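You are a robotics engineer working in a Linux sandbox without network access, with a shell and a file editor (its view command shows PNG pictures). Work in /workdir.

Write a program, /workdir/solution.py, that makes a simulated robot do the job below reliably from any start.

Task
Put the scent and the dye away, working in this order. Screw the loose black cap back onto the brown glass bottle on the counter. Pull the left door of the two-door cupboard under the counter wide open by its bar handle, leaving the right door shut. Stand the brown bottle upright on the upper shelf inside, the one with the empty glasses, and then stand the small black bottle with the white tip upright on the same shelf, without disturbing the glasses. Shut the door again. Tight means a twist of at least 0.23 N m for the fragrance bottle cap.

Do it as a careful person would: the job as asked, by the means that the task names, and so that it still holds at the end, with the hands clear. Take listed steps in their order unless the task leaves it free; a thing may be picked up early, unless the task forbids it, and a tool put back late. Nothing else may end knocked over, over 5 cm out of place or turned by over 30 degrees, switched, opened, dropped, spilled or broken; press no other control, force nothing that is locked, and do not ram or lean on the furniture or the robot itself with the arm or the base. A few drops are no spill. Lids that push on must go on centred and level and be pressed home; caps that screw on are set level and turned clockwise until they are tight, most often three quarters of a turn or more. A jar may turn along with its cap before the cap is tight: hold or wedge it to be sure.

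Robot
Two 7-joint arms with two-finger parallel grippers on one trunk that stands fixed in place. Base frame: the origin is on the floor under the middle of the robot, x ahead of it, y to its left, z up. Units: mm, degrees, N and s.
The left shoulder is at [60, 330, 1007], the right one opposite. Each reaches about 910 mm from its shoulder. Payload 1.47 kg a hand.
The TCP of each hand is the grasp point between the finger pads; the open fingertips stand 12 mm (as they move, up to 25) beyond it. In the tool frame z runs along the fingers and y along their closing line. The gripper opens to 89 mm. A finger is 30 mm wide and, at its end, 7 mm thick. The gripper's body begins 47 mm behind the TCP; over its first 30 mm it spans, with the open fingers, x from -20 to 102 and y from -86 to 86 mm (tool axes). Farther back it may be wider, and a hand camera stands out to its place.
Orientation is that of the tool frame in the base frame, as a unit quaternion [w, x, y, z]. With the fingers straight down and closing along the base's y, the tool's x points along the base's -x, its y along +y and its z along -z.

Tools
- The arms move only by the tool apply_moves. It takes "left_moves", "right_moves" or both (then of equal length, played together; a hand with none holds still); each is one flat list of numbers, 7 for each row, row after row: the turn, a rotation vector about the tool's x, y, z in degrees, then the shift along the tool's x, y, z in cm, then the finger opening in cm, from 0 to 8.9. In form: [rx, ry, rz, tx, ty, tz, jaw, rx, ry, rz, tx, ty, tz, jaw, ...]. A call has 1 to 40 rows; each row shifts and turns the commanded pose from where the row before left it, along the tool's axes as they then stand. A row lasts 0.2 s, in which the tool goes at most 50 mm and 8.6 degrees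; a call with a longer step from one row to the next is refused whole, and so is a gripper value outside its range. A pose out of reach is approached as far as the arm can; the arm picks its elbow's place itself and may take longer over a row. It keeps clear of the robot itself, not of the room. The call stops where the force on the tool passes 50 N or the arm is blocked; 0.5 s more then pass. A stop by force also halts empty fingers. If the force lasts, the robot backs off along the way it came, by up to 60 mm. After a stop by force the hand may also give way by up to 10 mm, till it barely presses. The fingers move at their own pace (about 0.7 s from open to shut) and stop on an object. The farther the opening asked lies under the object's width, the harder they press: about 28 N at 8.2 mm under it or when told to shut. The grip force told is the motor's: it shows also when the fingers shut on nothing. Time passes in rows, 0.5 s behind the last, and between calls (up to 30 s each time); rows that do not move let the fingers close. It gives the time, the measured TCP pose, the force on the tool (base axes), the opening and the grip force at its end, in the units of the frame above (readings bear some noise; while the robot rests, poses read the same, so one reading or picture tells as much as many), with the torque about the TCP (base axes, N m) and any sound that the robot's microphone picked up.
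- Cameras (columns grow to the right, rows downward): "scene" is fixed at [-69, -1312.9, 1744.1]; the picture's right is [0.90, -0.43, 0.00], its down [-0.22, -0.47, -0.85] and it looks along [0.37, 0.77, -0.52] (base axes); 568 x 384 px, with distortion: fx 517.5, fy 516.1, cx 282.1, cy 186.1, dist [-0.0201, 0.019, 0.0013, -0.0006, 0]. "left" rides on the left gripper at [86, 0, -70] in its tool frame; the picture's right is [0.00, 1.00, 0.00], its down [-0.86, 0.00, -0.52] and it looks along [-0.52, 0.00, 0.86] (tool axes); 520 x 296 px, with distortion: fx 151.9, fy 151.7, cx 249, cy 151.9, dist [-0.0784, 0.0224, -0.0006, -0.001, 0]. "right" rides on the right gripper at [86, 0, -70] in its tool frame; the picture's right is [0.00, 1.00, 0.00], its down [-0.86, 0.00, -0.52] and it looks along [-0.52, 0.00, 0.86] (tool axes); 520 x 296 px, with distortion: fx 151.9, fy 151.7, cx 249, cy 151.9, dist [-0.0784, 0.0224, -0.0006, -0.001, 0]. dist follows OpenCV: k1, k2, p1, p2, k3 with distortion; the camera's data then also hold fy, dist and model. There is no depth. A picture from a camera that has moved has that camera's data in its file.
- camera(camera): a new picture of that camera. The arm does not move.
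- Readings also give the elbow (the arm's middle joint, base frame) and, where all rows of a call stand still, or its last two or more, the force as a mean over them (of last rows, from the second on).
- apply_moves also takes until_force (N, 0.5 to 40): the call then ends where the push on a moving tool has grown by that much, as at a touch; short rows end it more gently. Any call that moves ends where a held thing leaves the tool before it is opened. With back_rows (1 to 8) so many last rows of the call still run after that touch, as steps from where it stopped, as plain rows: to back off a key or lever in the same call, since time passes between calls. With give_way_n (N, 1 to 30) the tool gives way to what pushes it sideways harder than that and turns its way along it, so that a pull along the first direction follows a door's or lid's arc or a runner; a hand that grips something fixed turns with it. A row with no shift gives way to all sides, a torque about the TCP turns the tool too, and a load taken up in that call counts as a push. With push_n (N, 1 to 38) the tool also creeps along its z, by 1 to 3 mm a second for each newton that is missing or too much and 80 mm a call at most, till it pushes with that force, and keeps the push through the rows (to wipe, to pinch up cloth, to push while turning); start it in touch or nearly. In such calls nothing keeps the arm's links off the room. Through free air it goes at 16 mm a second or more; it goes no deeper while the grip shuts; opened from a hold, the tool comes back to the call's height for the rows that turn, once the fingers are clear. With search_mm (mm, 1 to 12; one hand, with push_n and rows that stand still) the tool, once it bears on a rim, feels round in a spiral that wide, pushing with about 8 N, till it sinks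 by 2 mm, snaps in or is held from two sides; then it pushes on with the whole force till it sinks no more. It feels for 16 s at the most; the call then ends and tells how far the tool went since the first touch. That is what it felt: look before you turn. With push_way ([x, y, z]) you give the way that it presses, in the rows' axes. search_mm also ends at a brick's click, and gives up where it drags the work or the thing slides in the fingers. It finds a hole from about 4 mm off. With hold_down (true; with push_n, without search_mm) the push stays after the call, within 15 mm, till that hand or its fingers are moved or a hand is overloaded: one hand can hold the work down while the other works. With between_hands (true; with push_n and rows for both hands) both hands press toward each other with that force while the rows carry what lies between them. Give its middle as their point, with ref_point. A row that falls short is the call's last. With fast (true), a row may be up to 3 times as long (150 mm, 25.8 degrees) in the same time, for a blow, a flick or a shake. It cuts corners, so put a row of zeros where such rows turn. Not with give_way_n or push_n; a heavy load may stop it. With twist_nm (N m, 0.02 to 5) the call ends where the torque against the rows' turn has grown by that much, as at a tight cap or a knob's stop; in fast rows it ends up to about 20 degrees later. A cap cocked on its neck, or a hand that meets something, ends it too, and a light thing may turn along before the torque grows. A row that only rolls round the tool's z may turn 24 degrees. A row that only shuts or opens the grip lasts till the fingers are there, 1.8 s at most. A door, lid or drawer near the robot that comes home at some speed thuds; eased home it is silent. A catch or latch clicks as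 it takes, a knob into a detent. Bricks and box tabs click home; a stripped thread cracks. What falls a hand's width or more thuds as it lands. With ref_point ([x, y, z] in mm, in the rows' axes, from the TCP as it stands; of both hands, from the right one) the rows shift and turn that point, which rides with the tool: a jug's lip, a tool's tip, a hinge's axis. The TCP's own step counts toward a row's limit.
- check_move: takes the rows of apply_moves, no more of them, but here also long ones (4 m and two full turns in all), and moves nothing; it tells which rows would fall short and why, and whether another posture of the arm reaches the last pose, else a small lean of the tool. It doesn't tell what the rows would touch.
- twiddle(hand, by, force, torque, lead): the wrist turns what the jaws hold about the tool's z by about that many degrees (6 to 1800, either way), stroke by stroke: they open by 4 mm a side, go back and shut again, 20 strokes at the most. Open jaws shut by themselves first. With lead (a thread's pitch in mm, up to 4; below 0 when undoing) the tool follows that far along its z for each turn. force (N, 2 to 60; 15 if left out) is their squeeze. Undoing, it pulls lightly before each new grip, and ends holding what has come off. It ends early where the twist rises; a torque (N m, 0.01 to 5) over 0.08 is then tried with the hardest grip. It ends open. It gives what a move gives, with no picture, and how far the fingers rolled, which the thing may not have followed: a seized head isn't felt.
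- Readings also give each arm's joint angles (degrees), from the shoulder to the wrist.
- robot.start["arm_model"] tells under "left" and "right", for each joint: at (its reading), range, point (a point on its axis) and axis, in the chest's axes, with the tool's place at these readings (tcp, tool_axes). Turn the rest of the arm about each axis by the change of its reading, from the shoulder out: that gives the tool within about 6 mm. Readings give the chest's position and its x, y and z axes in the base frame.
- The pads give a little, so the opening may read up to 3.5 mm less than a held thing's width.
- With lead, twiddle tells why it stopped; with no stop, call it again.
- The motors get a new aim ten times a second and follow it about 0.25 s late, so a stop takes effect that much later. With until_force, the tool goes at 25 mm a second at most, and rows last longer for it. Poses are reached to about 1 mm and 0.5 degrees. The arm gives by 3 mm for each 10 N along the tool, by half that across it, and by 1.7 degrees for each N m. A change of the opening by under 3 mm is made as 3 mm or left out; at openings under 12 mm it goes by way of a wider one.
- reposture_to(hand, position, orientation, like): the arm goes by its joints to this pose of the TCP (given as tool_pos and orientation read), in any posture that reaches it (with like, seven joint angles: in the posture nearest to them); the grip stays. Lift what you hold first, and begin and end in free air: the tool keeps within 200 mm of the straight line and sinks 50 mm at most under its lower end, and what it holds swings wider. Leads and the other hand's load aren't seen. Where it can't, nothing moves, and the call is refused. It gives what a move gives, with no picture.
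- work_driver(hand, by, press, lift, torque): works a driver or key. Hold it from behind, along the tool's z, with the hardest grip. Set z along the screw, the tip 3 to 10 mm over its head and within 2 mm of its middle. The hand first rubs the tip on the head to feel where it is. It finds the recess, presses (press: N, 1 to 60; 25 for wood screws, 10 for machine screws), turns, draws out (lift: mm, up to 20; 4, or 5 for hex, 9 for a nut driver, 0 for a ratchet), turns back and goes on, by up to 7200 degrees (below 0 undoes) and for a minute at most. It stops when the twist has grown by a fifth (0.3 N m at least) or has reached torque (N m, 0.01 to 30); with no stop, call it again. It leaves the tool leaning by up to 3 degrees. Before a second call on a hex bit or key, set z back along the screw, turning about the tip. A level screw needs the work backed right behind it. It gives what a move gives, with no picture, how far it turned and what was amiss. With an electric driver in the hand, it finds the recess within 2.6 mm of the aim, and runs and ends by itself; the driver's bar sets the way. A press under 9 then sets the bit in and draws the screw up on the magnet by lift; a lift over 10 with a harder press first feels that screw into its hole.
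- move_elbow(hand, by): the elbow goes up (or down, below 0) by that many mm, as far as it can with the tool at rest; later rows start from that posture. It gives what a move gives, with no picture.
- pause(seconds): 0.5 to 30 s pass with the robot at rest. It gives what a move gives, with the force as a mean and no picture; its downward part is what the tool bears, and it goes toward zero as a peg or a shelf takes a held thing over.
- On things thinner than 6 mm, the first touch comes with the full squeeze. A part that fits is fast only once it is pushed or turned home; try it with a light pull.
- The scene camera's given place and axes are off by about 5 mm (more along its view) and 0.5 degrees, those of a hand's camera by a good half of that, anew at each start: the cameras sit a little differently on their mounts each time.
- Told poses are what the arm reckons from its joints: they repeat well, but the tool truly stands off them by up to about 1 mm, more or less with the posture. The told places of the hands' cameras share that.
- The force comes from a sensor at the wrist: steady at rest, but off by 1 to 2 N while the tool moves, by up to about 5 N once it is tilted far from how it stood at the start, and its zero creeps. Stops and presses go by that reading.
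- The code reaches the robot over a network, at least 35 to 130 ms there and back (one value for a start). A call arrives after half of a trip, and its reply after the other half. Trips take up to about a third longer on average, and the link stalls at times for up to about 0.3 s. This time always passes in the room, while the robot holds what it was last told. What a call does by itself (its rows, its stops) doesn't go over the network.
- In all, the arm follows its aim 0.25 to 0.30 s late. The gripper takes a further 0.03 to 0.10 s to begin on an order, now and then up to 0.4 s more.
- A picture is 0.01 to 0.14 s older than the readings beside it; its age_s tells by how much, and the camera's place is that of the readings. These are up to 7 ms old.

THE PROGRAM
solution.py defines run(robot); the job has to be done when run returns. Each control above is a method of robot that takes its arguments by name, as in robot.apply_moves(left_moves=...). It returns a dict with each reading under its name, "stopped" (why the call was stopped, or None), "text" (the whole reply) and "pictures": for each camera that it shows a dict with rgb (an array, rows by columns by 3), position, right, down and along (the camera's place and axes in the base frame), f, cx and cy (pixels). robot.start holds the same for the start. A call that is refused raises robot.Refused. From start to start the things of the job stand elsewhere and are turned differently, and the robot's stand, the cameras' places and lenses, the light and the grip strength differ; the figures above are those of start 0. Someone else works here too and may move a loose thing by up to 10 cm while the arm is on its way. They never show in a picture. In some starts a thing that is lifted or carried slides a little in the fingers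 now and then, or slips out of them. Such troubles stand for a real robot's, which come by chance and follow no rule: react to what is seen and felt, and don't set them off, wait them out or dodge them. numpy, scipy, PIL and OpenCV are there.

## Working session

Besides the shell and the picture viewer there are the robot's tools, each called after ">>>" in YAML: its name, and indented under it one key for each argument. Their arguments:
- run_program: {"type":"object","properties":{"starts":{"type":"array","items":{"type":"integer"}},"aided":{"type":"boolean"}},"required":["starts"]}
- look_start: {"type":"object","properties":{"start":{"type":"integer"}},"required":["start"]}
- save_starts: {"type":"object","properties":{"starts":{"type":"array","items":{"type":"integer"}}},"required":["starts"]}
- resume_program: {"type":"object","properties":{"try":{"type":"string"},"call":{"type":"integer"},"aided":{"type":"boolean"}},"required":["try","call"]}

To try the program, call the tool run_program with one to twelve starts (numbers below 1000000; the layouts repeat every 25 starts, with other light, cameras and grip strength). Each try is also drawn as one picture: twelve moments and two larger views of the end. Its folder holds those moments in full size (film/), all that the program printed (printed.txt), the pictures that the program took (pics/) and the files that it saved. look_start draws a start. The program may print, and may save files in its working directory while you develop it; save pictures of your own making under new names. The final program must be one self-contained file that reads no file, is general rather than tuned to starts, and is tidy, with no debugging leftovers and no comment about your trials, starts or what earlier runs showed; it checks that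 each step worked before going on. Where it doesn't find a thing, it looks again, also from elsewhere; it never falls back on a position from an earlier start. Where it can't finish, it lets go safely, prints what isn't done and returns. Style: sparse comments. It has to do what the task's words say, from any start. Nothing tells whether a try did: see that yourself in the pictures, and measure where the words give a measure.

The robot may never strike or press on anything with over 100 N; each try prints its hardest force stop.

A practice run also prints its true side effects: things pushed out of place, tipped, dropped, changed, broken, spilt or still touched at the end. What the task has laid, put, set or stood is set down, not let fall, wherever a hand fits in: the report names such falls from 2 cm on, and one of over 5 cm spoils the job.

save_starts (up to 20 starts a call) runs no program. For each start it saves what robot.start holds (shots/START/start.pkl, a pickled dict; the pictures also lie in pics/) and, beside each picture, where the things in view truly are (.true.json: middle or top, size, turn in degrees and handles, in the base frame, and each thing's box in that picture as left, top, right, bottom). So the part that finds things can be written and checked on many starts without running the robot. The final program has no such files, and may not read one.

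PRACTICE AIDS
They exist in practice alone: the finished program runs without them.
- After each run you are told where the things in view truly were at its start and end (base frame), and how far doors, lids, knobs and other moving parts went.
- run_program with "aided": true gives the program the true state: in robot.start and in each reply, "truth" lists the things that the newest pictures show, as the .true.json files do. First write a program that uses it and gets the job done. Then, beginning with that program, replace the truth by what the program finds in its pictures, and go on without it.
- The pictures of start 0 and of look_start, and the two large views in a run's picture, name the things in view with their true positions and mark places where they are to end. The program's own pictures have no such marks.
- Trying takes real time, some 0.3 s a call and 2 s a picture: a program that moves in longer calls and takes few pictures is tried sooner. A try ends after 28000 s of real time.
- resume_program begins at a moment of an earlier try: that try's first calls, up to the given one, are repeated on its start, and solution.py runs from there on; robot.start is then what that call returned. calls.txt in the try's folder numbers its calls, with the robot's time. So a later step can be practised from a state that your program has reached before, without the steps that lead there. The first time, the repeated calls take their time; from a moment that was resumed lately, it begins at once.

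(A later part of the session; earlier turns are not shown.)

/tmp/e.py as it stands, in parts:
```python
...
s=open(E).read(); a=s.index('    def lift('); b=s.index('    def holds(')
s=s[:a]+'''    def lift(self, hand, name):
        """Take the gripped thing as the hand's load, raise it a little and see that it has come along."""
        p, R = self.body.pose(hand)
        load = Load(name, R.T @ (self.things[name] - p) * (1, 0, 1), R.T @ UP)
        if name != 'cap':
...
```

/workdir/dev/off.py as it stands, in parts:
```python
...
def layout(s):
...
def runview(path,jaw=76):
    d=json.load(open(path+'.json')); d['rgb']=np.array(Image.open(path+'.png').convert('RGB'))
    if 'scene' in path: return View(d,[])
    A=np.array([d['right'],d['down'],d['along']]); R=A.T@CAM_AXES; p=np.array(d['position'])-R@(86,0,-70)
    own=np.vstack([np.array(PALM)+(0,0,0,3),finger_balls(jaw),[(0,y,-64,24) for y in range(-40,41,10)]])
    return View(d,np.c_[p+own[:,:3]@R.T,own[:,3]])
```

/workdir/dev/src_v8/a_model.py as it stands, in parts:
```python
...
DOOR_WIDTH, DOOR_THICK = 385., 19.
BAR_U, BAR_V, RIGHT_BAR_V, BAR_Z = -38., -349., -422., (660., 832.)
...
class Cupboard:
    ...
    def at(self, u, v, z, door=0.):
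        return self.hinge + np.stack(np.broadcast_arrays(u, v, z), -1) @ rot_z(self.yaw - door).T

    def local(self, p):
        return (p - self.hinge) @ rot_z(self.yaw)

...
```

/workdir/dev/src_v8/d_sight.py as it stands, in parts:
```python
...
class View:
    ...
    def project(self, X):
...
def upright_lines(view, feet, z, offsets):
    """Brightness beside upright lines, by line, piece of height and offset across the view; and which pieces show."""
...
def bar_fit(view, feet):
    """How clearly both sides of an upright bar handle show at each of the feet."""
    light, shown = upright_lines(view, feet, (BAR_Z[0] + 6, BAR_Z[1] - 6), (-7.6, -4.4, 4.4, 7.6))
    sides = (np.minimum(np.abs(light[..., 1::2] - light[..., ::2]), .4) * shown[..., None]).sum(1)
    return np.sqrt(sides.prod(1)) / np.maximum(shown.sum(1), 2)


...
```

>>> run_program:
  starts: [367,392,417,442,467,492,405,407,413,420,421,422]

```text
start 367: the program ran to its end; ended at 643 s after 318 calls; force stops 0; side effects: none; picture: runs/058_start367/film.png
truly, at the start (base frame, mm): lemon fragrance bottle middle [468.0, -823.0, 960.0], turned 115.0 degrees; left wax counter cupboard door middle [508.0, -527.0, 510.0], turned to 0.0 degrees (shut 0.0, open 94.0); dye bottle middle [678.0, -636.0, 954.0], turned -135.0 degrees
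truly, at the end (base frame, mm): left wax counter cupboard door middle [508.0, -527.0, 510.0], turned to -0.0 degrees (shut 0.0, open 94.0)
truly, parts that move: left wax counter cupboard door turns from 0 (shut) to 94 (open) degrees: 0 at the start, 0 to 87.5 on the way, -0 at the end; right wax counter cupboard door turns from 0 (shut) to 94 (open) degrees: 0 at the start, 0 to 0 on the way, 0 at the end; top wax counter drawer slides from 0 (shut) to 475 (open) mm: 0 at the start, 0 to 0 on the way, 0 at the end; second wax counter drawer slides from 0 (shut) to 475 (open) mm: 0 at the start, 0 to 0 on the way, 0 at the end; third wax counter drawer slides from 0 (shut) to 475 (open) mm: 0 at the start, 0 to 0 on the way, 0 at the end
Trouble: an arm met something (stopped in row 7 (right hand): the arm was blocked (forearm on something outside); the commanded pose is now the measured one).
Done.

start 392: the program ran to its end; ended at 470 s after 224 calls; force stops 0; side effects: none; picture: runs/058_start392/film.png
truly, at the start (base frame, mm): lemon fragrance bottle middle [468.0, -823.0, 960.0], turned 115.0 degrees; left wax counter cupboard door middle [508.0, -527.0, 510.0], turned to 0.0 degrees (shut 0.0, open 94.0); dye bottle middle [678.0, -636.0, 954.0], turned -135.0 degrees; fragrance bottle cap middle [417.0, -728.0, 919.0], turned -135.0 degrees
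truly, at the end (base frame, mm): left wax counter cupboard door middle [508.0, -527.0, 510.0], turned to -0.0 degrees (shut 0.0, open 94.0); dye bottle middle [581.0, -552.0, 564.0], turned -104.0 degrees; dropper cap middle [581.0, -552.0, 599.0], turned -104.0 degrees
truly, parts that move: left wax counter cupboard door turns from 0 (shut) to 94 (open) degrees: 0 at the start, 0 to 87.9 on the way, -0 at the end; right wax counter cupboard door turns from 0 (shut) to 94 (open) degrees: 0 at the start, 0 to 0 on the way, 0 at the end; top wax counter drawer slides from 0 (shut) to 475 (open) mm: 0 at the start, 0 to 0 on the way, 0 at the end; second wax counter drawer slides from 0 (shut) to 475 (open) mm: 0 at the start, 0 to 0 on the way, 0 at the end; third wax counter drawer slides from 0 (shut) to 475 (open) mm: 0 at the start, 0 to 0 on the way, 0 at the end
Done.

start 417: the program ran to its end; ended at 466 s after 212 calls; force stops 0; side effects: none; picture: runs/058_start417/film.png
truly, at the start (base frame, mm): lemon fragrance bottle middle [468.0, -823.0, 960.0], turned 115.0 degrees; left wax counter cupboard door middle [508.0, -527.0, 510.0], turned to 0.0 degrees (shut 0.0, open 94.0); dye bottle middle [678.0, -636.0, 954.0], turned -135.0 degrees; fragrance bottle cap middle [417.0, -728.0, 919.0], turned -135.0 degrees
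truly, at the end (base frame, mm): lemon fragrance bottle middle [609.0, -525.0, 569.0], turned 61.0 degrees; left wax counter cupboard door middle [508.0, -527.0, 510.0], turned to -0.0 degrees (shut 0.0, open 94.0); dye bottle middle [495.0, -636.0, 564.0], turned -132.0 degrees; fragrance bottle cap middle [609.0, -525.0, 615.0], turned -180.0 degrees; dropper cap middle [495.0, -636.0, 599.0], turned -132.0 degrees
truly, parts that move: left wax counter cupboard door turns from 0 (shut) to 94 (open) degrees: 0 at the start, 0 to 87.6 on the way, -0 at the end; right wax counter cupboard door turns from 0 (shut) to 94 (open) degrees: 0 at the start, 0 to 0 on the way, 0 at the end; top wax counter drawer slides from 0 (shut) to 475 (open) mm: 0 at the start, 0 to 0 on the way, 0 at the end; second wax counter drawer slides from 0 (shut) to 475 (open) mm: 0 at the start, 0 to 0 on the way, 0 at the end; third wax counter drawer slides from 0 (shut) to 475 (open) mm: 0 at the start, 0 to 0 on the way, 0 at the end
Done.

start 442: the program ran to its end; ended at 516 s after 224 calls; force stops 0; side effects: none; picture: runs/058_start442/film.png
truly, at the start (base frame, mm): lemon fragrance bottle middle [468.0, -823.0, 960.0], turned 115.0 degrees; left wax counter cupboard door middle [508.0, -527.0, 510.0], turned to 0.0 degrees (shut 0.0, open 94.0); dye bottle middle [678.0, -636.0, 954.0], turned -135.0 degrees
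truly, at the end (base frame, mm): left wax counter cupboard door middle [508.0, -527.0, 510.0], turned to -0.0 degrees (shut 0.0, open 94.0)
truly, parts that move: left wax counter cupboard door turns from 0 (shut) to 94 (open) degrees: 0 at the start, 0 to 88 on the way, -0 at the end; right wax counter cupboard door turns from 0 (shut) to 94 (open) degrees: 0 at the start, 0 to 0 on the way, 0 at the end; top wax counter drawer slides from 0 (shut) to 475 (open) mm: 0 at the start, 0 to 0 on the way, 0 at the end; second wax counter drawer slides from 0 (shut) to 475 (open) mm: 0 at the start, 0 to 0 on the way, 0 at the end; third wax counter drawer slides from 0 (shut) to 475 (open) mm: 0 at the start, 0 to 0 on the way, 0 at the end
Trouble: the door did not open.
Trouble: the door did not open.
Done.

start 467: the program ran to its end; ended at 384 s after 164 calls; force stops 0; side effects: none; picture: runs/058_start467/film.png
truly, at the start (base frame, mm): lemon fragrance bottle middle [468.0, -823.0, 960.0], turned 115.0 degrees; left wax counter cupboard door middle [508.0, -527.0, 510.0], turned to 0.0 degrees (shut 0.0, open 94.0); dye bottle middle [678.0, -636.0, 954.0], turned -135.0 degrees; fragrance bottle cap middle [417.0, -728.0, 919.0], turned -135.0 degrees
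truly, at the end (base frame, mm): lemon fragrance bottle middle [498.0, -636.0, 569.0], turned 82.0 degrees; left wax counter cupboard door middle [508.0, -527.0, 510.0], turned to -0.0 degrees (shut 0.0, open 94.0); dye bottle middle [611.0, -522.0, 564.0], turned -113.0 degrees; dropper cap middle [611.0, -522.0, 599.0], turned -113.0 degrees; fragrance bottle cap middle [498.0, -636.0, 615.0], turned -155.0 degrees
truly, parts that move: left wax counter cupboard door turns from 0 (shut) to 94 (open) degrees: 0 at the start, 0 to 87.7 on the way, -0 at the end; right wax counter cupboard door turns from 0 (shut) to 94 (open) degrees: 0 at the start, 0 to 0 on the way, 0 at the end; top wax counter drawer slides from 0 (shut) to 475 (open) mm: 0 at the start, 0 to 0 on the way, 0 at the end; second wax counter drawer slides from 0 (shut) to 475 (open) mm: 0 at the start, 0 to 0 on the way, 0 at the end; third wax counter drawer slides from 0 (shut) to 475 (open) mm: 0 at the start, 0 to 0 on the way, 0 at the end
Done.

start 492: the program ran to its end; ended at 535 s after 252 calls; force stops 0; side effects: none; picture: runs/058_start492/film.png
truly, at the start (base frame, mm): lemon fragrance bottle middle [468.0, -823.0, 960.0], turned 115.0 degrees; left wax counter cupboard door middle [508.0, -527.0, 510.0], turned to 0.0 degrees (shut 0.0, open 94.0); dye bottle middle [678.0, -636.0, 954.0], turned -135.0 degrees
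truly, at the end (base frame, mm): left wax counter cupboard door middle [508.0, -527.0, 510.0], turned to -0.0 degrees (shut 0.0, open 94.0)
truly, parts that move: left wax counter cupboard door turns from 0 (shut) to 94 (open) degrees: 0 at the start, 0 to 87.5 on the way, -0 at the end; right wax counter cupboard door turns from 0 (shut) to 94 (open) degrees: 0 at the start, 0 to 0 on the way, 0 at the end; second wax counter drawer slides from 0 (shut) to 475 (open) mm: 0 at the start, 0 to 0 on the way, 0 at the end; top wax counter drawer slides from 0 (shut) to 475 (open) mm: 0 at the start, 0 to 0 on the way, 0 at the end; third wax counter drawer slides from 0 (shut) to 475 (open) mm: 0 at the start, 0 to 0 on the way, 0 at the end
Trouble: the door did not open.
Done.

start 405: the program ran to its end; ended at 488 s after 198 calls; force stops 0; side effects: none; picture: runs/058_start405/film.png
truly, at the start (base frame, mm): lemon fragrance bottle middle [794.0, 555.0, 960.0], turned 130.0 degrees; left wax counter cupboard door middle [598.0, 437.0, 510.0], turned to 0.0 degrees (shut 0.0, open 94.0); dye bottle middle [710.0, 611.0, 954.0], turned -45.0 degrees
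truly, at the end (base frame, mm): lemon fragrance bottle middle [591.0, 536.0, 569.0], turned 45.0 degrees; left wax counter cupboard door middle [598.0, 437.0, 510.0], turned to -0.0 degrees (shut 0.0, open 94.0); dye bottle middle [677.0, 454.0, 564.0], turned -55.0 degrees; fragrance bottle cap middle [591.0, 536.0, 615.0], turned -86.0 degrees; dropper cap middle [677.0, 454.0, 599.0], turned -55.0 degrees
truly, parts that move: left wax counter cupboard door turns from 0 (shut) to 94 (open) degrees: 0 at the start, 0 to 81.6 on the way, -0 at the end; top wax counter drawer slides from 0 (shut) to 475 (open) mm: 0 at the start, 0 to 0 on the way, 0 at the end; right wax counter cupboard door turns from 0 (shut) to 94 (open) degrees: 0 at the start, 0 to 0 on the way, 0 at the end; second wax counter drawer slides from 0 (shut) to 475 (open) mm: 0 at the start, 0 to 0 on the way, 0 at the end; third wax counter drawer slides from 0 (shut) to 475 (open) mm: 0 at the start, 0 to 0 on the way, 0 at the end
Done.

start 407: the program ran to its end; ended at 588 s after 291 calls; force stops 0; side effects: none; picture: runs/058_start407/film.png
truly, at the start (base frame, mm): lemon fragrance bottle middle [801.0, 54.0, 960.0], turned 74.0 degrees; left wax counter cupboard door middle [532.0, -14.0, 510.0], turned to 0.0 degrees (shut 0.0, open 94.0); dye bottle middle [610.0, 131.0, 954.0], turned -90.0 degrees; dropper cap middle [610.0, 131.0, 989.0], turned -90.0 degrees; fragrance bottle cap middle [610.0, -220.0, 919.0], turned -90.0 degrees
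truly, at the end (base frame, mm): lemon fragrance bottle middle [656.0, 58.0, 569.0], turned 97.0 degrees; left wax counter cupboard door middle [532.0, -14.0, 510.0], turned to -0.0 degrees (shut 0.0, open 94.0); dye bottle middle [595.0, 17.0, 564.0], turned -104.0 degrees; dropper cap middle [595.0, 17.0, 599.0], turned -104.0 degrees
truly, parts that move: left wax counter cupboard door turns from 0 (shut) to 94 (open) degrees: 0 at the start, 0 to 71 on the way, -0 at the end; top wax counter drawer slides from 0 (shut) to 475 (open) mm: 0 at the start, 0 to 0 on the way, 0 at the end; right wax counter cupboard door turns from 0 (shut) to 94 (open) degrees: 0 at the start, 0 to 0 on the way, 0 at the end; second wax counter drawer slides from 0 (shut) to 475 (open) mm: 0 at the start, 0 to 0 on the way, 0 at the end; third wax counter drawer slides from 0 (shut) to 475 (open) mm: 0 at the start, 0 to 0 on the way, 0 at the end
Trouble: the cap did not sink onto the neck.
Done.

start 413: the program ran to its end; ended at 382 s after 184 calls; force stops 0; side effects: none; picture: runs/058_start413/film.png
truly, at the start (base frame, mm): lemon fragrance bottle middle [662.0, -41.0, 960.0], turned 48.0 degrees; left wax counter cupboard door middle [532.0, -14.0, 510.0], turned to 0.0 degrees (shut 0.0, open 94.0); dye bottle middle [679.0, 30.0, 954.0], turned -90.0 degrees
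truly, at the end (base frame, mm): lemon fragrance bottle middle [657.0, 65.0, 569.0], turned 69.0 degrees; left wax counter cupboard door middle [532.0, -14.0, 510.0], turned to -0.0 degrees (shut 0.0, open 94.0); dye bottle middle [595.0, 24.0, 564.0], turned -42.0 degrees; dropper cap middle [595.0, 24.0, 599.0], turned -42.0 degrees; fragrance bottle cap middle [657.0, 65.0, 615.0], turned -51.0 degrees
truly, parts that move: left wax counter cupboard door turns from 0 (shut) to 94 (open) degrees: 0 at the start, 0 to 71 on the way, -0 at the end; right wax counter cupboard door turns from 0 (shut) to 94 (open) degrees: 0 at the start, 0 to 0 on the way, 0 at the end; second wax counter drawer slides from 0 (shut) to 475 (open) mm: 0 at the start, 0 to 0 on the way, 0 at the end; third wax counter drawer slides from 0 (shut) to 475 (open) mm: 0 at the start, 0 to 0 on the way, 0 at the end; top wax counter drawer slides from 0 (shut) to 475 (open) mm: 0 at the start, 0 to 0 on the way, 0 at the end
Done.

start 420: the program ran to its end; ended at 405 s after 181 calls; force stops 0; side effects: none; picture: runs/058_start420/film.png
truly, at the start (base frame, mm): lemon fragrance bottle middle [646.0, -44.0, 960.0], turned -45.0 degrees; left wax counter cupboard door middle [632.0, -13.0, 510.0], turned to 0.0 degrees (shut 0.0, open 94.0); dye bottle middle [623.0, 30.0, 954.0], turned -90.0 degrees; dropper cap middle [623.0, 30.0, 989.0], turned -90.0 degrees
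truly, at the end (base frame, mm): lemon fragrance bottle middle [695.0, -95.0, 569.0], turned -41.0 degrees; left wax counter cupboard door middle [632.0, -13.0, 510.0], turned to -0.0 degrees (shut 0.0, open 94.0); dye bottle middle [698.0, 65.0, 564.0], turned -83.0 degrees; dropper cap middle [698.0, 65.0, 599.0], turned -83.0 degrees; decoration mould middle [856.0, -324.0, 921.0], turned -78.0 degrees
truly, parts that move: left wax counter cupboard door turns from 0 (shut) to 94 (open) degrees: 0 at the start, 0 to 87.5 on the way, -0 at the end; right wax counter cupboard door turns from 0 (shut) to 94 (open) degrees: 0 at the start, 0 to 0 on the way, 0 at the end; second wax counter drawer slides from 0 (shut) to 475 (open) mm: 0 at the start, 0 to 0 on the way, 0 at the end; third wax counter drawer slides from 0 (shut) to 475 (open) mm: 0 at the start, 0 to 0 on the way, 0 at the end; top wax counter drawer slides from 0 (shut) to 475 (open) mm: 0 at the start, 0 to 0 on the way, 0 at the end
Done.

start 421: the program ran to its end; ended at 373 s after 165 calls; force stops 0; side effects: none; picture: runs/058_start421/film.png
truly, at the start (base frame, mm): lemon fragrance bottle middle [647.0, 126.0, 960.0], turned -133.0 degrees; left wax counter cupboard door middle [582.0, 136.0, 510.0], turned to 0.0 degrees (shut 0.0, open 94.0); dye bottle middle [709.0, 180.0, 954.0], turned -90.0 degrees; fragrance bottle cap middle [660.0, -70.0, 919.0], turned -90.0 degrees
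truly, at the end (base frame, mm): lemon fragrance bottle middle [643.0, 56.0, 569.0], turned -113.0 degrees; left wax counter cupboard door middle [582.0, 136.0, 510.0], turned to -0.0 degrees (shut 0.0, open 94.0); dye bottle middle [647.0, 174.0, 564.0], turned -84.0 degrees; dropper cap middle [647.0, 174.0, 599.0], turned -84.0 degrees
truly, parts that move: left wax counter cupboard door turns from 0 (shut) to 94 (open) degrees: 0 at the start, 0 to 81.9 on the way, -0 at the end; right wax counter cupboard door turns from 0 (shut) to 94 (open) degrees: 0 at the start, 0 to 0 on the way, 0 at the end; top wax counter drawer slides from 0 (shut) to 475 (open) mm: 0 at the start, 0 to 0 on the way, 0 at the end; third wax counter drawer slides from 0 (shut) to 475 (open) mm: 0 at the start, 0 to 0 on the way, 0 at the end; second wax counter drawer slides from 0 (shut) to 475 (open) mm: 0 at the start, 0 to 0 on the way, 0 at the end
Done.

start 422: the program ran to its end; ended at 376 s after 160 calls; force stops 0; side effects: none; picture: runs/058_start422/film.png
truly, at the start (base frame, mm): lemon fragrance bottle middle [656.0, -84.0, 960.0], turned 147.0 degrees; left wax counter cupboard door middle [582.0, -63.0, 510.0], turned to 0.0 degrees (shut 0.0, open 94.0); dye bottle middle [553.0, -20.0, 954.0], turned -90.0 degrees; dropper cap middle [553.0, -20.0, 989.0], turned -90.0 degrees
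truly, at the end (base frame, mm): lemon fragrance bottle middle [708.0, -23.0, 569.0], turned 57.0 degrees; left wax counter cupboard door middle [582.0, -63.0, 510.0], turned to -0.0 degrees (shut 0.0, open 94.0); dye bottle middle [679.0, -144.0, 564.0], turned -100.0 degrees; fragrance bottle cap middle [708.0, -23.0, 615.0], turned -170.0 degrees; dropper cap middle [679.0, -144.0, 599.0], turned -100.0 degrees
truly, parts that move: left wax counter cupboard door turns from 0 (shut) to 94 (open) degrees: 0 at the start, 0 to 87.3 on the way, -0 at the end; right wax counter cupboard door turns from 0 (shut) to 94 (open) degrees: 0 at the start, 0 to 0 on the way, 0 at the end; second wax counter drawer slides from 0 (shut) to 475 (open) mm: 0 at the start, 0 to 0 on the way, 0 at the end; third wax counter drawer slides from 0 (shut) to 475 (open) mm: 0 at the start, 0 to 0 on the way, 0 at the end; top wax counter drawer slides from 0 (shut) to 475 (open) mm: 0 at the start, 0 to 0 on the way, 0 at the end
Done.
```

```bash
cd /workdir; grep -c "leant" runs/058*/log.txt | tr '\n' ' '; echo; grep -n "leant" runs/058*/log.txt | cut -c1-330; n=$(grep -n "Trouble" runs/058_start367/log.txt | head -1 | cut -d: -f1); sed -n "$((n-22)),$((n+8))p" runs/058_start367/log.txt | cut -c1-190
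```

```text
runs/058_start367/log.txt:0 runs/058_start392/log.txt:0 runs/058_start405/log.txt:0 runs/058_start407/log.txt:0 runs/058_start413/log.txt:0 runs/058_start417/log.txt:0 runs/058_start420/log.txt:0 runs/058_start421/log.txt:0 runs/058_start422/log.txt:0 runs/058_start442/log.txt:0 runs/058_start467/log.txt:0 runs/058_start492/log.txt:0 
   #153 t301.5 repost r  dev 1.1 p[602.7, -388.3, 985.9] F[0.4, 0.0, -1.1] T[-0.01, 0.07, -0.03] w44.4/28 
   #154 t303.6 apply_ r7  p[582.2, -473.9, 1011.4] F[0.2, -0.1, -1.1] T[0.04, 0.05, 0.0] w44.4/27 
   #155 t304.6 repost r  dev 1.1 p[578.2, -486.5, 1015.7] F[-0.4, 0.0, -0.7] T[0.04, 0.03, -0.01] w44.4/28 
   #156 t306.3 apply_ r5  p[565.7, -525.1, 1010.8] F[0.2, -0.1, -0.9] T[0.06, 0.06, -0.02] w44.4/27 
   #157 t307.3 repost r  dev 1.4 p[555.6, -533.6, 1004.4] F[0.1, -0.3, -1.1] T[0.09, 0.06, -0.01] w44.4/28 
   #158 t309.2 apply_ r6  p[501.0, -558.9, 985.9] F[0.3, -0.2, -1.1] T[0.06, 0.06, -0.02] w44.4/28 
   #159 t310.2 repost r  dev 1.7 p[491.2, -561.5, 983.3] F[-0.7, -0.5, -1.2] T[0.1, -0.01, 0.06] w44.4/28 
   #160 t313.7 apply_ r14  p[308.8, -613.4, 957.4] F[-0.3, -0.5, -1.0] T[0.11, -0.04, 0.04] w44.4/28 
   #161 t314.7 repost r  dev 1.5 p[295.1, -614.1, 956.9] F[-0.3, -0.6, -1.1] T[0.1, -0.03, 0.01] w44.4/27 
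   #162 t318.6 apply_ r16  p[207.7, -650.2, 883.2] F[-0.4, -0.3, -1.0] T[0.08, -0.05, 0.03] w44.4/28 
   #163 t322.5 apply_ r16  p[222.5, -657.4, 789.0] F[-0.5, -0.6, -1.1] T[0.09, -0.05, 0.05] w44.4/28 
   #164 t326.4 apply_ r16  p[266.8, -616.1, 710.4] F[-0.6, -0.6, -0.8] T[0.14, -0.05, 0.08] w44.4/28 
   #165 t329.1 apply_ r10  p[324.2, -603.3, 675.0] F[-0.3, -0.6, -0.9] T[0.11, 0.0, 0.04] w44.4/28 
   #166 t330.1 repost r  dev 3.4 p[357.6, -619.9, 676.4] F[-0.9, -0.3, -1.0] T[0.1, -0.03, 0.13] w44.4/27 
   #167 t334.0 apply_ r16  p[426.5, -505.1, 613.7] F[-0.1, -0.2, -0.6] T[0.14, 0.05, 0.02] w44.4/28 
   #168 t335.1 apply_ r2  p[420.0, -494.6, 601.8] F[0.0, -0.4, -0.6] T[0.14, 0.06, 0.02] w44.4/28 
   #169 t335.9 repost r  dev 3.2 p[420.8, -495.4, 601.7] F[-0.2, -0.3, -1.1] T[0.08, 0.02, 0.03] w44.4/28 
   #170 t336.7 apply_ r1  p[420.7, -495.1, 601.9] F[-0.3, -0.4, -0.9] T[0.1, 0.02, 0.06] w44.4/27 
  > right to set the bottle down n6 cost 7.7 lead False tag [ 495. -640.  520.] q [ -66.   89.   39.  139. -168.  120.  148.] dev 3.4
   fit bottle [ 0.8 -0.3 -1.  -0.2] 0.43
   #172 t339.4 apply_ r5  p[494.8, -640.6, 590.9] F[-0.1, -0.3, -0.7] T[0.11, 0.05, 0.02] w44.4/28 
   # 173 apply_moves REFUSED an arm met something (stopped in row 7 (right hand): the arm was blocked (forearm on something outside); the commanded pose is now the measured one)
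Trouble: an arm met something (stopped in row 7 (right hand): the arm was blocked (forearm on something outside); the commanded pose is now the measured one).
   #174 t351.1 apply_ r16  p[475.4, -563.0, 678.7] F[0.1, -0.3, -0.9] T[0.08, 0.04, -0.01] w44.4/28  hardest press of base, trunk or arm so far: 60 N stops so far: 1
   #175 t355.1 apply_ r16  p[453.5, -484.2, 802.4] F[-0.1, -0.2, -0.4] T[0.14, 0.06, 0.03] w44.4/27  hardest press of base, trunk or arm so far: 60 N stops so far: 1
   #176 t359.0 apply_ r16  p[489.9, -421.0, 919.6] F[-0.2, -0.4, -0.7] T[0.11, 0.02, 0.04] w44.4/28  hardest press of base, trunk or arm so far: 60 N stops so far: 1
   #177 t362.9 apply_ r16  p[519.1, -583.0, 1005.2] F[-0.3, -0.5, -0.8] T[0.13, -0.01, 0.03] w44.4/27  hardest press of base, trunk or arm so far: 60 N stops so far: 1
   #178 t364.5 apply_ r5  p[487.1, -636.6, 976.3] F[0.0, -0.7, -0.5] T[0.17, -0.05, -0.02] w44.4/28  hardest press of base, trunk or arm so far: 60 N stops so far: 1
   #179 t365.4 apply_ r1  p[486.0, -637.7, 975.5] F[-0.3, -0.8, -0.8] T[0.12, -0.04, 0.02] w44.4/27  hardest press of base, trunk or arm so far: 60 N stops so far: 1
  > right to set the bottle down n191 cost 4.2 lead False tag [ 487. -637.  910.] q [ -78.   70.   94.  120. -122.  136.  124.] dev 3.5
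   fit bottle [ 1.3 -0.9 -0.9  0.7] 0.38
```

```bash
cd /workdir; for s in 442 492; do grep -E "to the handle|Trouble|to the door|survey|w1[01]\.[0-9]/" runs/058_start$s/log.txt | cut -c1-170; echo; done
```

```text
   survey (array([ 638.8, -382.3,    0. ]), -45.3) {'bottle': [464.2, -816.3], 'dye': [677.6, -637.8], 'cap': [412.9, -719.5]}
  > right to the handle n78 cost 2.7 lead False tag [-45.   0. 180.  20.  20. 765.   0.] q [ 65.  29. -54. 149. -61.  53. -23.] dev 1.9
  > right to the handle n60 cost 1.6 lead True tag [-45.   0. 180.  20.  20. 765.   0.] q [ 63.  27. -54. 152. -65.  53. -20.] dev 0.7
  > right to the handle n101 cost 1.6 lead True tag [-30.   0. 180.  20.  20. 765.   0.] q [ 71.  23. -53. 155. -76.  53. -15.] dev 0.6
  > right to the handle n58 cost 1.6 lead True tag [-45.   0. 180.  20.  20. 765.   0.] q [ 63.  27. -53. 151. -65.  53. -20.] dev 0.9
  > right to the handle n95 cost 1.6 lead True tag [-30.   0. 180.  20.  20. 765.   0.] q [ 72.  24. -54. 155. -75.  53. -15.] dev 0.7
  > right to the handle n43 cost 1.6 lead True tag [-45.   0. 180.  20.  20. 765.   0.] q [ 63.  27. -54. 151. -65.  53. -20.] dev 0.3
  > right to the handle n113 cost 1.6 lead True tag [-30.   0. 180.  20.  20. 765.   0.] q [ 71.  23. -53. 155. -76.  54. -15.] dev 1.0
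  > right to the handle n54 cost 1.6 lead True tag [-45.   0. 180.  20.  20. 765.   0.] q [ 64.  28. -54. 151. -64.  53. -21.] dev 1.0
Trouble: the door did not open.
   survey (array([ 686.5, -337.1,    0. ]), -45.3) {'dye': [679.0, -630.4], 'bottle': [541.5, -526.3]}
  > right to the handle n112 cost 1.6 lead True tag [-30.   0. 180.  20.  20. 765.   0.] q [ 71.  23. -54. 155. -75.  53. -15.] dev 1.0
  > right to the handle n47 cost 1.7 lead True tag [-45.   0. 180.  20.  20. 765.   0.] q [ 64.  28. -54. 152. -64.  53. -21.] dev 0.4
  > right to the handle n104 cost 1.6 lead True tag [-30.   0. 180.  20.  20. 765.   0.] q [ 72.  24. -54. 155. -75.  53. -15.] dev 0.6
  > right to the handle n59 cost 1.6 lead True tag [-45.   0. 180.  20.  20. 765.   0.] q [ 63.  27. -54. 151. -65.  53. -20.] dev 0.9
  > right to the handle n100 cost 1.6 lead True tag [-30.   0. 180.  20.  20. 765.   0.] q [ 72.  24. -55. 155. -75.  53. -15.] dev 0.5
  > right to the handle n63 cost 1.6 lead True tag [-45.   0. 180.  20.  20. 765.   0.] q [ 64.  28. -54. 152. -64.  53. -20.] dev 0.8
  > right to the handle n124 cost 1.6 lead True tag [-30.   0. 180.  20.  20. 765.   0.] q [ 73.  24. -55. 155. -75.  52. -16.] dev 0.8
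  > right to the handle n47 cost 1.6 lead True tag [-45.   0. 180.  20.  20. 765.   0.] q [ 64.  28. -55. 152. -64.  53. -21.] dev 0.9
Trouble: the door did not open.
   survey (array([ 686.8, -336.7,    0. ]), -45.3) {'dye': [678.9, -630.3], 'bottle': [541.5, -526.4]}
  > right to the handle n121 cost 1.6 lead True tag [-30.   0. 180.  20.  20. 765.   0.] q [ 72.  24. -54. 155. -75.  53. -15.] dev 0.8
  > right to the handle n49 cost 1.6 lead True tag [-45.   0. 180.  20.  20. 765.   0.] q [ 65.  28. -55. 151. -64.  52. -21.] dev 0.6
  > right to the handle n109 cost 2.3 lead True tag [-45.   1. 180.  40.  52. 765.   0.] q [ 64.   5. -62. 147. -62.  55. -39.] dev 0.9
  > right to the handle n55 cost 2.6 lead False tag [-45.   0. 180.  20.  20. 765.   0.] q [ 25.  17. -17. 150. -75.  68. -15.] dev 2.5
  > right to the handle n107 cost 2.2 lead True tag [-30.   1. 180.  40.  52. 765.   0.] q [ 23.  -9. -24. 159. -82.  52. -38.] dev 0.5
  > right to the handle n48 cost 1.7 lead True tag [-45.   0. 180.  20.  20. 765.   0.] q [ 27.  17. -19. 150. -74.  68. -15.] dev 0.4
   #161 t335.8 apply_ r1  p[362.3, -600.3, 767.1] F[2.1, 2.4, 0.8] T[0.02, 0.07, 0.09] w11.6/28 
   #162 t340.4 apply_ r20  p[408.7, -116.6, 766.9] F[0.8, -2.1, 3.8] T[0.06, -0.03, -0.02] w11.6/28 
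  > right to the door n91 cost 1.9 lead False tag [ -30.    0.  180.   50.   15. -200.] q [ 26.  38.  -1.  86. -24.  89. -32.] dev 2.1

   survey (array([ 628.9, -390.1,    0. ]), -44.3) {'bottle': [466.8, -827.3], 'dye': [677.8, -636.5], 'cap': [413.8, -727.7]}
  > right to the handle n50 cost 2.2 lead True tag [-45.   0. 180.  20.  20. 765.   0.] q [ 70.  32. -61. 152. -61.  48. -23.] dev 1.5
  > right to the handle n88 cost 1.6 lead True tag [-30.   0. 180.  20.  20. 765.   0.] q [ 79.  29. -60. 155. -72.  48. -17.] dev 1.1
  > right to the handle n55 cost 1.7 lead True tag [-45.   0. 180.  20.  20. 765.   0.] q [ 70.  32. -60. 152. -61.  49. -23.] dev 0.5
  > right to the handle n98 cost 1.6 lead True tag [-30.   0. 180.  20.  20. 765.   0.] q [ 79.  28. -60. 155. -72.  48. -17.] dev 0.6
  > right to the handle n60 cost 1.7 lead True tag [-45.   0. 180.  20.  20. 765.   0.] q [ 70.  32. -60. 152. -61.  48. -23.] dev 0.8
  > right to the handle n105 cost 1.6 lead True tag [-30.   0. 180.  20.  20. 765.   0.] q [ 79.  29. -60. 155. -72.  48. -17.] dev 1.3
  > right to the handle n55 cost 1.7 lead True tag [-45.   0. 180.  20.  20. 765.   0.] q [ 70.  32. -60. 152. -61.  48. -23.] dev 0.7
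  > right to the handle n89 cost 1.6 lead True tag [-30.   0. 180.  20.  20. 765.   0.] q [ 79.  29. -61. 155. -72.  48. -17.] dev 0.5
Trouble: the door did not open.
   survey (array([ 638. , -383.5,    0. ]), -44.8) {'dye': [685.5, -643.8], 'bottle': [539.6, -545.4]}
  > right to the handle n37 cost 1.7 lead True tag [-45.   0. 180.  20.  20. 765.   0.] q [ 70.  32. -60. 152. -61.  48. -23.] dev 0.6
  > right to the handle n103 cost 2.5 lead False tag [-30.   0. 180.  20.  20. 765.   0.] q [ 37.  15. -20. 154. -82.  66. -13.] dev 0.7
  > right to the handle n54 cost 1.6 lead True tag [-45.   0. 180.  20.  20. 765.   0.] q [ 33.  18. -24. 150. -74.  66. -16.] dev 0.3
   #141 t266.6 apply_ r1  p[364.5, -598.5, 766.1] F[-2.5, 0.6, 0.3] T[0.08, -0.18, 0.03] w11.6/28 
   #142 t271.2 apply_ r20  p[406.3, -114.2, 767.7] F[1.7, -2.6, 1.8] T[0.0, -0.06, -0.16] w11.6/28 
  > right to the door n82 cost 1.9 lead False tag [ -30.    0.  180.   50.   15. -200.] q [ 27.  38.  -1.  86. -24.  89. -32.] dev 1.2
```

```bash
cd /workdir; sed -n 215,412p dev/src/d_sight.py; grep -n -B3 -A6 "to the handle" runs/058_start442/log.txt | sed -n 1,26p | cut -c1-150; ls runs/058_start442/pics/*.png | sed -n 19,45p | xargs -n1 basename | tr '\n' ' '
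```

```text
        best, share = self.fit_outline(shape, poses, (-play, -play, -200), (play, play, 200), 2500)
        (foot,), (up,) = poses(best[None])
        return foot + height / 2 * up, up, share

    def find_lie(self, name, shape, place, cupboard, others):
        """The middle and the up direction of a thing that has come down near the place among the others, or None."""
        radius, height = SIZE[name]
        ground = self.region(cupboard, TOP, TOP_U, TOP_V)
        lies = []
        for foot in self.blobs(self.shades(ground)[name != 'bottle'] * self.beside(others, 7), ground, radius):
            if np.linalg.norm((foot - place)[:2]) < 250:
                off, share = self.find_upright(shape, foot, (height / 2, height / 2, 1))
                lies += [(foot + off + height / 2 * UP, UP, share), self.find_lying(name, shape, foot, height / 3)]
        lies = [lie for lie in lies if lie[2] > CHANCE_FIT[name] / 2 + CLEAR_OUTLINE
                and all(np.linalg.norm((lie[0] - foot)[:2]) > 24 for foot in others.values())]
        if not lies:
            return None
        return max(lies, key=lambda lie: lie[2] - np.linalg.norm((lie[0] - place)[:2]) / 1000)[:2]

    def shows_hollow(self, foot):
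        """Whether a cap that is seen at a slant has its open end up: its top is even, its hollow is not."""
        top = foot + self.find_upright('cap', foot, (9, 9, 1))[0] + SIZE['cap'][1] * UP
        face = self.sample(self.brightness(), top + np.arange(2, 11, 2)[:, None, None] * CIRCLE)
        return np.ptp(np.percentile(face, (5, 95))) > .62

    def blobs(self, dark, ground, height):
        """The places on the counter under the largest dark patches, which are taken to lie at that height."""
        _, _, stats, centres = cv2.connectedComponentsWithStats(((dark > .5) & ground).astype(np.uint8))
        return [self.on_plane(self.rays(centres[i]), TOP + height) - height * UP
                for i in 1 + np.argsort(-stats[1:, 4])[:12] if stats[i, 4] > 4]

    def shows(self, points):
        pixels = self.project(points)
        return bool((pixels > 0).all() and (pixels < self.size).all())

    def tells_apart(self, foot, other):
        """Whether the other place, if any, is clearly off the line of sight to the foot."""
        sight = foot - self.at
        return other is None or np.linalg.norm(np.cross(foot - other, sight)) > 14 * np.linalg.norm(sight)

    def sightings(self, names, cupboard, expected=()):
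        """For each of the things, the places on the counter where this view shows it, as (fit, foot)."""
        ground = self.region(cupboard, TOP, TOP_U, TOP_V)
        if ground.sum() < 1500:
            return {name: [] for name in names}
        brown, black, dim, white = self.shades(ground)
        found, free = {}, self.free
        for name in (name for name in PROFILE if name in names):
            dark = brown if name == 'bottle' else black
            fits, guesses = [], self.blobs(dark * free, ground, SIZE[name][1] * .35)
            for foot in guesses + ([expected[name]] if name in expected else []):
                fit, foot = self.match(name, foot, dark, dim if name == 'cap' else (dim + dark) / 2, white, free)
                fit += .17 * (name in expected and np.linalg.norm(foot - expected[name]) < 25)
                if fit > CHANCE_FIT[name] and cupboard.bears(foot, 0) and cupboard.local(foot)[0] < DEEPEST:
                    fits.append((fit, foot))
            found[name] = sorted(fits, key=lambda f: -f[0])
            if fits and found[name][0][0] > CHANCE_FIT[name] + .14:
                free = free * ~self.hiding(name, found[name][0][1])
        return found


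def find_cupboard(views):
    """Lay the counter top over the wood seen in the views, then fit its edges; None if it is not there."""
    warmth = [view.warmth() for view in views]
    cells = np.arange(-1800, 1801, 15.)
    grid = np.stack([*np.meshgrid(cells, cells, indexing='ij'), np.full((len(cells),) * 2, TOP - 5)], -1)
    seen = [view.sample(view.free, grid) for view in views]
    wood = sum((ramp(view.sample(warm, grid), .35, .7) - .5) * free for view, warm, free in zip(views, warmth, seen))
    wood = wood / np.maximum(sum(seen), 1)
    box = np.array([np.ptp(TOP_V), np.ptp(TOP_U)]) // 30 * 2 + 1
    best = (0,)
    for yaw in range(-88, 89, 2):
        turned = cv2.warpAffine(wood, cv2.getRotationMatrix2D(((len(cells) - 1) / 2,) * 2, -yaw, 1), wood.shape)
        inner, outer = (cv2.boxFilter(turned, -1, tuple(map(int, size)), normalize=False, borderType=0)
                        for size in (box, box + 12))
        score = np.where(cells[:, None] > 0, 2 * inner - outer, 0)
        i, j = np.unravel_index(np.argmax(score), score.shape)
        best = max(best, (score[i, j], yaw, cells[i], cells[j]))
    if best[0] < .12 * box.prod():
        return None
    pose = np.array([*(rot_z(best[1]) @ (best[2] - np.mean(TOP_U), best[3] - np.mean(TOP_V), 0))[:2], best[1]])
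    for play in (130, 60, 45):
        points, outward, trust = map(np.concatenate, zip(*(
            counter_edge(view, warm, Cupboard(*pose), play) for view, warm in zip(views, warmth))))
        if len(points) < 15:
            return None
        edge = np.where(outward > 0, (TOP_U[1], TOP_V[1], 0), (TOP_U[0], TOP_V[0], 0))

        def misses(x):
            return np.r_[((Cupboard(*x).local(points) - edge) * outward).sum(1) * trust, (x - pose) / 200]

        pose = optimize.least_squares(misses, pose, loss='soft_l1' if play > 100 else 'cauchy', x_scale=(1, 1, .1)).x
    return Cupboard(*pose)


def counter_edge(view, warmth, cupboard, play):
    """Points where the wood ends, with the outward way (cupboard frame) of their side and the trust in them."""
    found = []
    across = np.linspace(-play, play, 101)
    for axis, side in ((0, 0), (1, 0), (1, 1), (0, 1)):
        limits, out = (TOP_U, TOP_V), np.eye(3)[axis] * (2 * side - 1)
        first, last = limits[1 - axis]
        along = np.arange(first + 20, 170 if axis and side else last - 40, 12 if axis else 20)
        faces = side == 0 and cupboard.local(view.at)[axis] < limits[axis][0]
        P = np.outer(along, np.eye(3)[1 - axis]) + np.eye(3)[axis] * limits[axis][side] + UP * (TOP - TOP_THICK * faces)
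        X = cupboard.at(*np.moveaxis(P[:, None] + across[:, None] * out, -1, 0))
        level = view.sample(warmth, X)
        if side:  # the walls shade the wood beside them
            light = view.sample(view.rgb[..., 0], X) + 1
            level *= np.median(light[:, :20], 1, keepdims=True) / light
        for x, w, free in zip(X, level, view.sample(view.free, X).min(1)):
            inner, outer = np.median(w[:20]), np.median(w[-20:])
            if free > .99 and inner - outer > .3:
                point = x[np.argmax(np.cumsum(w - (inner + outer) / 2))] + (x[1] - x[0]) / 2
                way = point - view.at
                slant = abs(way[2]) / np.hypot(way[2], way @ rot_z(cupboard.yaw) @ out)
                found.append((point, out, slant / (2 + .007 * np.linalg.norm(way))))
    return [np.reshape([f[i] for f in found], shape) for i, shape in enumerate(((-1, 3), (-1, 3), (-1,)))]


def find_things(views, cupboard, names):
    """The feet of those things on the counter that the views agree on."""
    sightings = [view.sightings(names, cupboard) for view in views]
    things = {}
    for name in names:
        best = .08
        for _, foot in (sighting for seen in sightings for sighting in seen[name]):
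            support, feet = 0., []
            for view, seen in zip(views, sightings):
                play = max(45, .045 * np.linalg.norm(foot - view.at))
                near = [(fit, other) for fit, other in seen[name] if np.linalg.norm(other - foot) < play]
                if near:
                    support += near[0][0] - CHANCE_FIT[name]
                    feet.append((near[0][1], near[0][0] / np.linalg.norm(foot - view.at) ** 2))
                elif view.sample(view.free, foot + 10 * UP + 25 * CIRCLE[None]).min() > .5:
                    support -= .12
            if support > best:
                best, things[name] = support, np.average([f for f, _ in feet], 0, [w for _, w in feet])
    return things


def find_clutter(views, cupboard, things):
    """Blocks for all else on the counter: the space through which no view sees bare wood."""
    u, v, levels = np.arange(0, 540, 10.), np.arange(-760, 470, 10.), (8, 35, 65, 100, 160)
    bare, taken = np.zeros((2, len(levels) - 1, len(u), len(v)), bool)
    for view in views:
        ground = view.region(cupboard, TOP, TOP_U, TOP_V)
        if ground.sum() < 1500:
            continue
        light = cv2.GaussianBlur(view.rgb[..., 0], (0, 0), .8) + 1
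        tint = view.warmth() / light
        around = cv2.medianBlur(np.where(ground, light - 1, np.median(light[ground])).astype(np.uint8), 61)
        odd = (tint < .72 * np.median(tint[ground])) | (light < .8 * around)
        free = view.beside(things, 11)
        for i, z in enumerate(levels[:-1]):
            X = cupboard.at(u[:, None], v, TOP + z)
            bare[i] |= view.sample(view.free * ~odd, X) > .9
            taken[i] |= view.sample(free * odd, X) > .5
    solid = taken & ~bare
    footprints = cv2.morphologyEx(solid[0].astype(np.uint8), cv2.MORPH_OPEN, np.ones((3, 3)))
    count, labels = cv2.connectedComponents(footprints)
    blocks = []
    for cells in (labels == k for k in range(1, count)):
        i, j = np.nonzero(cells)
        centre, size, yaw = cv2.minAreaRect(np.c_[u[i], v[j]].astype(np.float32))
        top = levels[np.argmin([(level & cells).sum() > .15 * len(i) for level in solid] + [False])]
        blocks.append(block(cupboard.at(*centre, 0), cupboard.yaw + yaw, np.array(size) / 2, (TOP, TOP + top), 15))
    return blocks


def upright_lines(view, feet, z, offsets):
    """Brightness beside upright lines, by line, piece of height and offset across the view; and which pieces show."""
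    to = feet[:, :2] - view.at[:2]
    across = np.c_[to[:, 1], -to[:, 0], np.zeros(len(to))] / np.linalg.norm(to, axis=1)[:, None]
    X = feet[:, None] + np.array(offsets)[:, None] * across[:, None]
    X = (X[:, None] + np.linspace(*z, 24)[:, None, None] * UP).reshape(len(feet), -1, 3)
    light, free = (view.sample(image, X).reshape(len(feet), 4, 6, -1) for image in (view.brightness(), view.free))
    return light.mean(2), free.min((2, 3)) > .9


def bar_fit(view, feet):
    """How clearly both sides of an upright bar handle show at each of the feet."""
    light, shown = upright_lines(view, feet, (BAR_Z[0] + 6, BAR_Z[1] - 6), (-7.6, -4.4, 4.4, 7.6))
    sides = (np.minimum(np.abs(light[..., 1::2] - light[..., ::2]), .4) * shown[..., None]).sum(1)
    return np.sqrt(sides.prod(1)) / np.maximum(shown.sum(1), 2)


def find_handles(view, cupboard):
    """The cupboard moved sideways till both bars and the gap between the shut doors lie as seen, or None."""
    shifts = np.arange(-80, 80, .5)
    left, right = (cupboard.at(BAR_U, v + shifts, 0) for v in (BAR_V, RIGHT_BAR_V))
    light, shown = upright_lines(view, cupboard.at(0, shifts - DOOR_WIDTH, 0), (560, 850), (-4, 0, 4))
    crack = (np.clip(light[..., ::2].min(2) - light[..., 1], 0, .3) * shown).sum(1) / np.maximum(shown.sum(1), 2)
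    score = sum(ndimage.gaussian_filter1d(part, 3) for part in (bar_fit(view, left), bar_fit(view, right), crack))
    if score.max() < .15:
        return None
    return Cupboard(*cupboard.at(0, shifts[np.argmax(score)], 0)[:2], cupboard.yaw)
119-   #100 t191.8 apply_ r15  p[374.8, -483.3, 803.6] F[-0.8, 1.1, 0.8] T[0.08, -0.07, 0.16] w42.3/0 
120-   #101 t192.7 repost r  dev 1.9 p[374.7, -484.2, 805.0] F[-0.5, 1.3, 0.7] T[0.06, -0.05, 0.11] w42.3/0 
121-   #102 t193.5 apply_ r1  p[375.0, -483.3, 805.0] F[-0.6, 1.2, 0.8] T[0.07, -0.06, 0.13] w42.3/0 
122:  > right to the handle n78 cost 2.7 lead False tag [-45.   0. 180.  20.  20. 765.   0.] q [ 65.  29. -54. 149. -61.  53. -23.] dev 1.9
123-   #104 t199.4 apply_ r1  p[361.4, -496.0, 804.4] F[-0.4, 1.0, 0.5] T[0.05, -0.04, 0.09] w42.3/0 
124:  > right to the handle n60 cost 1.6 lead True tag [-45.   0. 180.  20.  20. 765.   0.] q [ 63.  27. -54. 152. -65.  53. -20.] dev 0.7
125-   #106 t205.5 apply_ r3  p[383.8, -450.8, 804.3] F[-0.4, 0.9, 0.4] T[0.02, -0.02, 0.05] w42.3/0 
126:  > right to the handle n101 cost 1.6 lead True tag [-30.   0. 180.  20.  20. 765.   0.] q [ 71.  23. -53. 155. -76.  53. -15.] dev 0.6
127-   #108 t211.1 apply_ r3  p[363.8, -495.2, 805.2] F[-0.6, 1.1, 0.7] T[0.07, -0.06, 0.13] w42.3/0 
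128:  > right to the handle n58 cost 1.6 lead True tag [-45.   0. 180.  20.  20. 765.   0.] q [ 63.  27. -53. 151. -65.  53. -20.] dev 0.9
129-   #110 t216.6 apply_ r3  p[384.1, -449.7, 804.1] F[-0.3, 0.8, 0.8] T[0.08, -0.01, 0.05] w42.3/0 
130:  > right to the handle n95 cost 1.6 lead True tag [-30.   0. 180.  20.  20. 765.   0.] q [ 72.  24. -54. 155. -75.  53. -15.] dev 0.7
131-   #112 t221.8 apply_ r3  p[363.2, -495.4, 805.1] F[-0.4, 1.2, 0.8] T[0.07, -0.05, 0.11] w42.3/0 
132:  > right to the handle n43 cost 1.6 lead True tag [-45.   0. 180.  20.  20. 765.   0.] q [ 63.  27. -54. 151. -65.  53. -20.] dev 0.3
133-   #114 t228.5 apply_ r3  p[384.6, -449.4, 804.8] F[-0.1, 0.9, 1.0] T[0.1, 0.0, 0.02] w42.3/0 
134:  > right to the handle n113 cost 1.6 lead True tag [-30.   0. 180.  20.  20. 765.   0.] q [ 71.  23. -53. 155. -76.  54. -15.] dev 1.0
135-   #116 t233.7 apply_ r3  p[364.1, -494.6, 804.7] F[-0.4, 1.2, 1.1] T[0.1, -0.05, 0.1] w42.3/0 
136:  > right to the handle n54 cost 1.6 lead True tag [-45.   0. 180.  20.  20. 765.   0.] q [ 64.  28. -54. 151. -64.  53. -21.] dev 1.0
137-Trouble: the door did not open.
138-   survey (array([ 686.5, -337.1,    0. ]), -45.3) {'dye': [679.0, -630.4], 'bottle': [541.5, -526.3]}
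139-   #121 t239.6 apply_ r3  p[384.3, -450.7, 804.8] F[-0.4, 0.9, 0.8] T[0.08, -0.01, 0.05] w42.3/0 
140:  > right to the handle n112 cost 1.6 lead True tag [-30.   0. 180.  20.  20. 765.   0.] q [ 71.  23. -54. 155. -75.  53. -15.] dev 1.0
141-   #123 t245.1 apply_ r3  p[362.2, -495.2, 804.7] F[-0.3, 1.0, 0.5] T[0.04, -0.05, 0.08] w42.3/0 
142:  > right to the handle n47 cost 1.7 lead True tag [-45.   0. 180.  20.  20. 765.   0.] q [ 64.  28. -54. 152. -64.  53. -21.] dev 0.4
143-   #125 t250.7 apply_ r3  p[384.9, -449.8, 804.9] F[-0.1, 1.1, 1.0] T[0.08, 0.01, 0.01] w42.3/0 
144:  > right to the handle n104 cost 1.6 lead True tag [-30.   0. 180.  20.  20. 765.   0.] q [ 72.  24. -54. 155. -75.  53. -15.] dev 0.6
111_right.png 114_right.png 129_right.png 131_right.png 134_right.png 136_right.png 139_right.png 141_right.png 144_right.png 146_right.png 147_scene.png 148_left.png 149_right.png 151_right.png 153_right.png 156_right.png 158_right.png 160_right.png 163_right.png 165_right.png 167_right.png 168_scene.png 169_left.png 170_right.png 172_right.png 174_right.png 177_right.png 
```

```bash
cd /workdir; cat > dev/t27.py <<'EOF'
exec(open('dev/off.py').read())
d,cup,th,arms=layout(17)
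ims=[]
for f in ('058_start442/pics/129','058_start442/pics/131','058_start442/pics/134','058_start442/pics/136'):
    v=runview('runs/'+f+'_right',42); K=2
    im=cv2.resize((255*(v.rgb/255)**.7).astype(np.uint8)[...,::-1].copy(),None,fx=K,fy=K,interpolation=cv2.INTER_CUBIC)
    for u,w,z,c in ((BAR_U,BAR_V,BAR_Z,(0,0,255)),(BAR_U,RIGHT_BAR_V,BAR_Z,(0,200,0)),(0,-DOOR_WIDTH,(560,850),(255,0,0))):
        for P in v.project(cup.at(u,w,np.linspace(*z,6))): cv2.circle(im,tuple(((P+.5)*K).astype(int)),2,c,-1)
    ims.append(im[:,200:900])
    shifts=np.arange(-100,160,.5)
    left,right=(cup.at(BAR_U,x+shifts,0) for x in (BAR_V,RIGHT_BAR_V))
    light,shown=upright_lines(v,cup.at(0,shifts-DOOR_WIDTH,0),(560,850),(-4,0,4))
    crack=(np.clip(light[...,::2].min(2)-light[...,1],0,.3)*shown).sum(1)/np.maximum(shown.sum(1),2)
    parts=np.array([ndimage.gaussian_filter1d(p,3) for p in (bar_fit(v,left),bar_fit(v,right),crack)]); s=parts.sum(0)
    pk=[i for i in range(1,len(s)-1) if s[i]==s[max(i-12,0):i+12].max()]; pk.sort(key=lambda i:-s[i])
    print(f,cup.local(v.at).round(),[(shifts[i].item(),parts[:,i].round(2).tolist()) for i in pk[:4]])
cv2.imwrite('dev/a.png',np.vstack([np.hstack(ims[:2]),np.hstack(ims[2:])]))
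EOF
python3 dev/t27.py
```

```text
058_start442/pics/129 [-183. -188.  748.] [(-5.0, [0.16, 0.16, 0.09]), (68.0, [0.04, 0.16, 0.19]), (48.5, [0.07, 0.15, 0.0]), (-24.5, [0.15, 0.02, 0.0])]
058_start442/pics/131 [-183. -207.  747.] [(66.5, [0.03, 0.17, 0.16]), (-6.0, [0.17, 0.12, 0.06]), (-22.0, [0.16, 0.02, 0.0]), (22.5, [0.07, 0.1, 0.0])]
058_start442/pics/134 [-214. -178.  747.] [(-2.5, [0.14, 0.12, 0.08]), (69.5, [0.02, 0.15, 0.07]), (-19.5, [0.17, 0.02, 0.0]), (53.5, [0.01, 0.17, 0.0])]
058_start442/pics/136 [-183. -204.  748.] [(67.0, [0.03, 0.17, 0.18]), (-5.5, [0.16, 0.12, 0.01]), (23.5, [0.08, 0.09, 0.0]), (-22.0, [0.12, 0.05, 0.0])]
```

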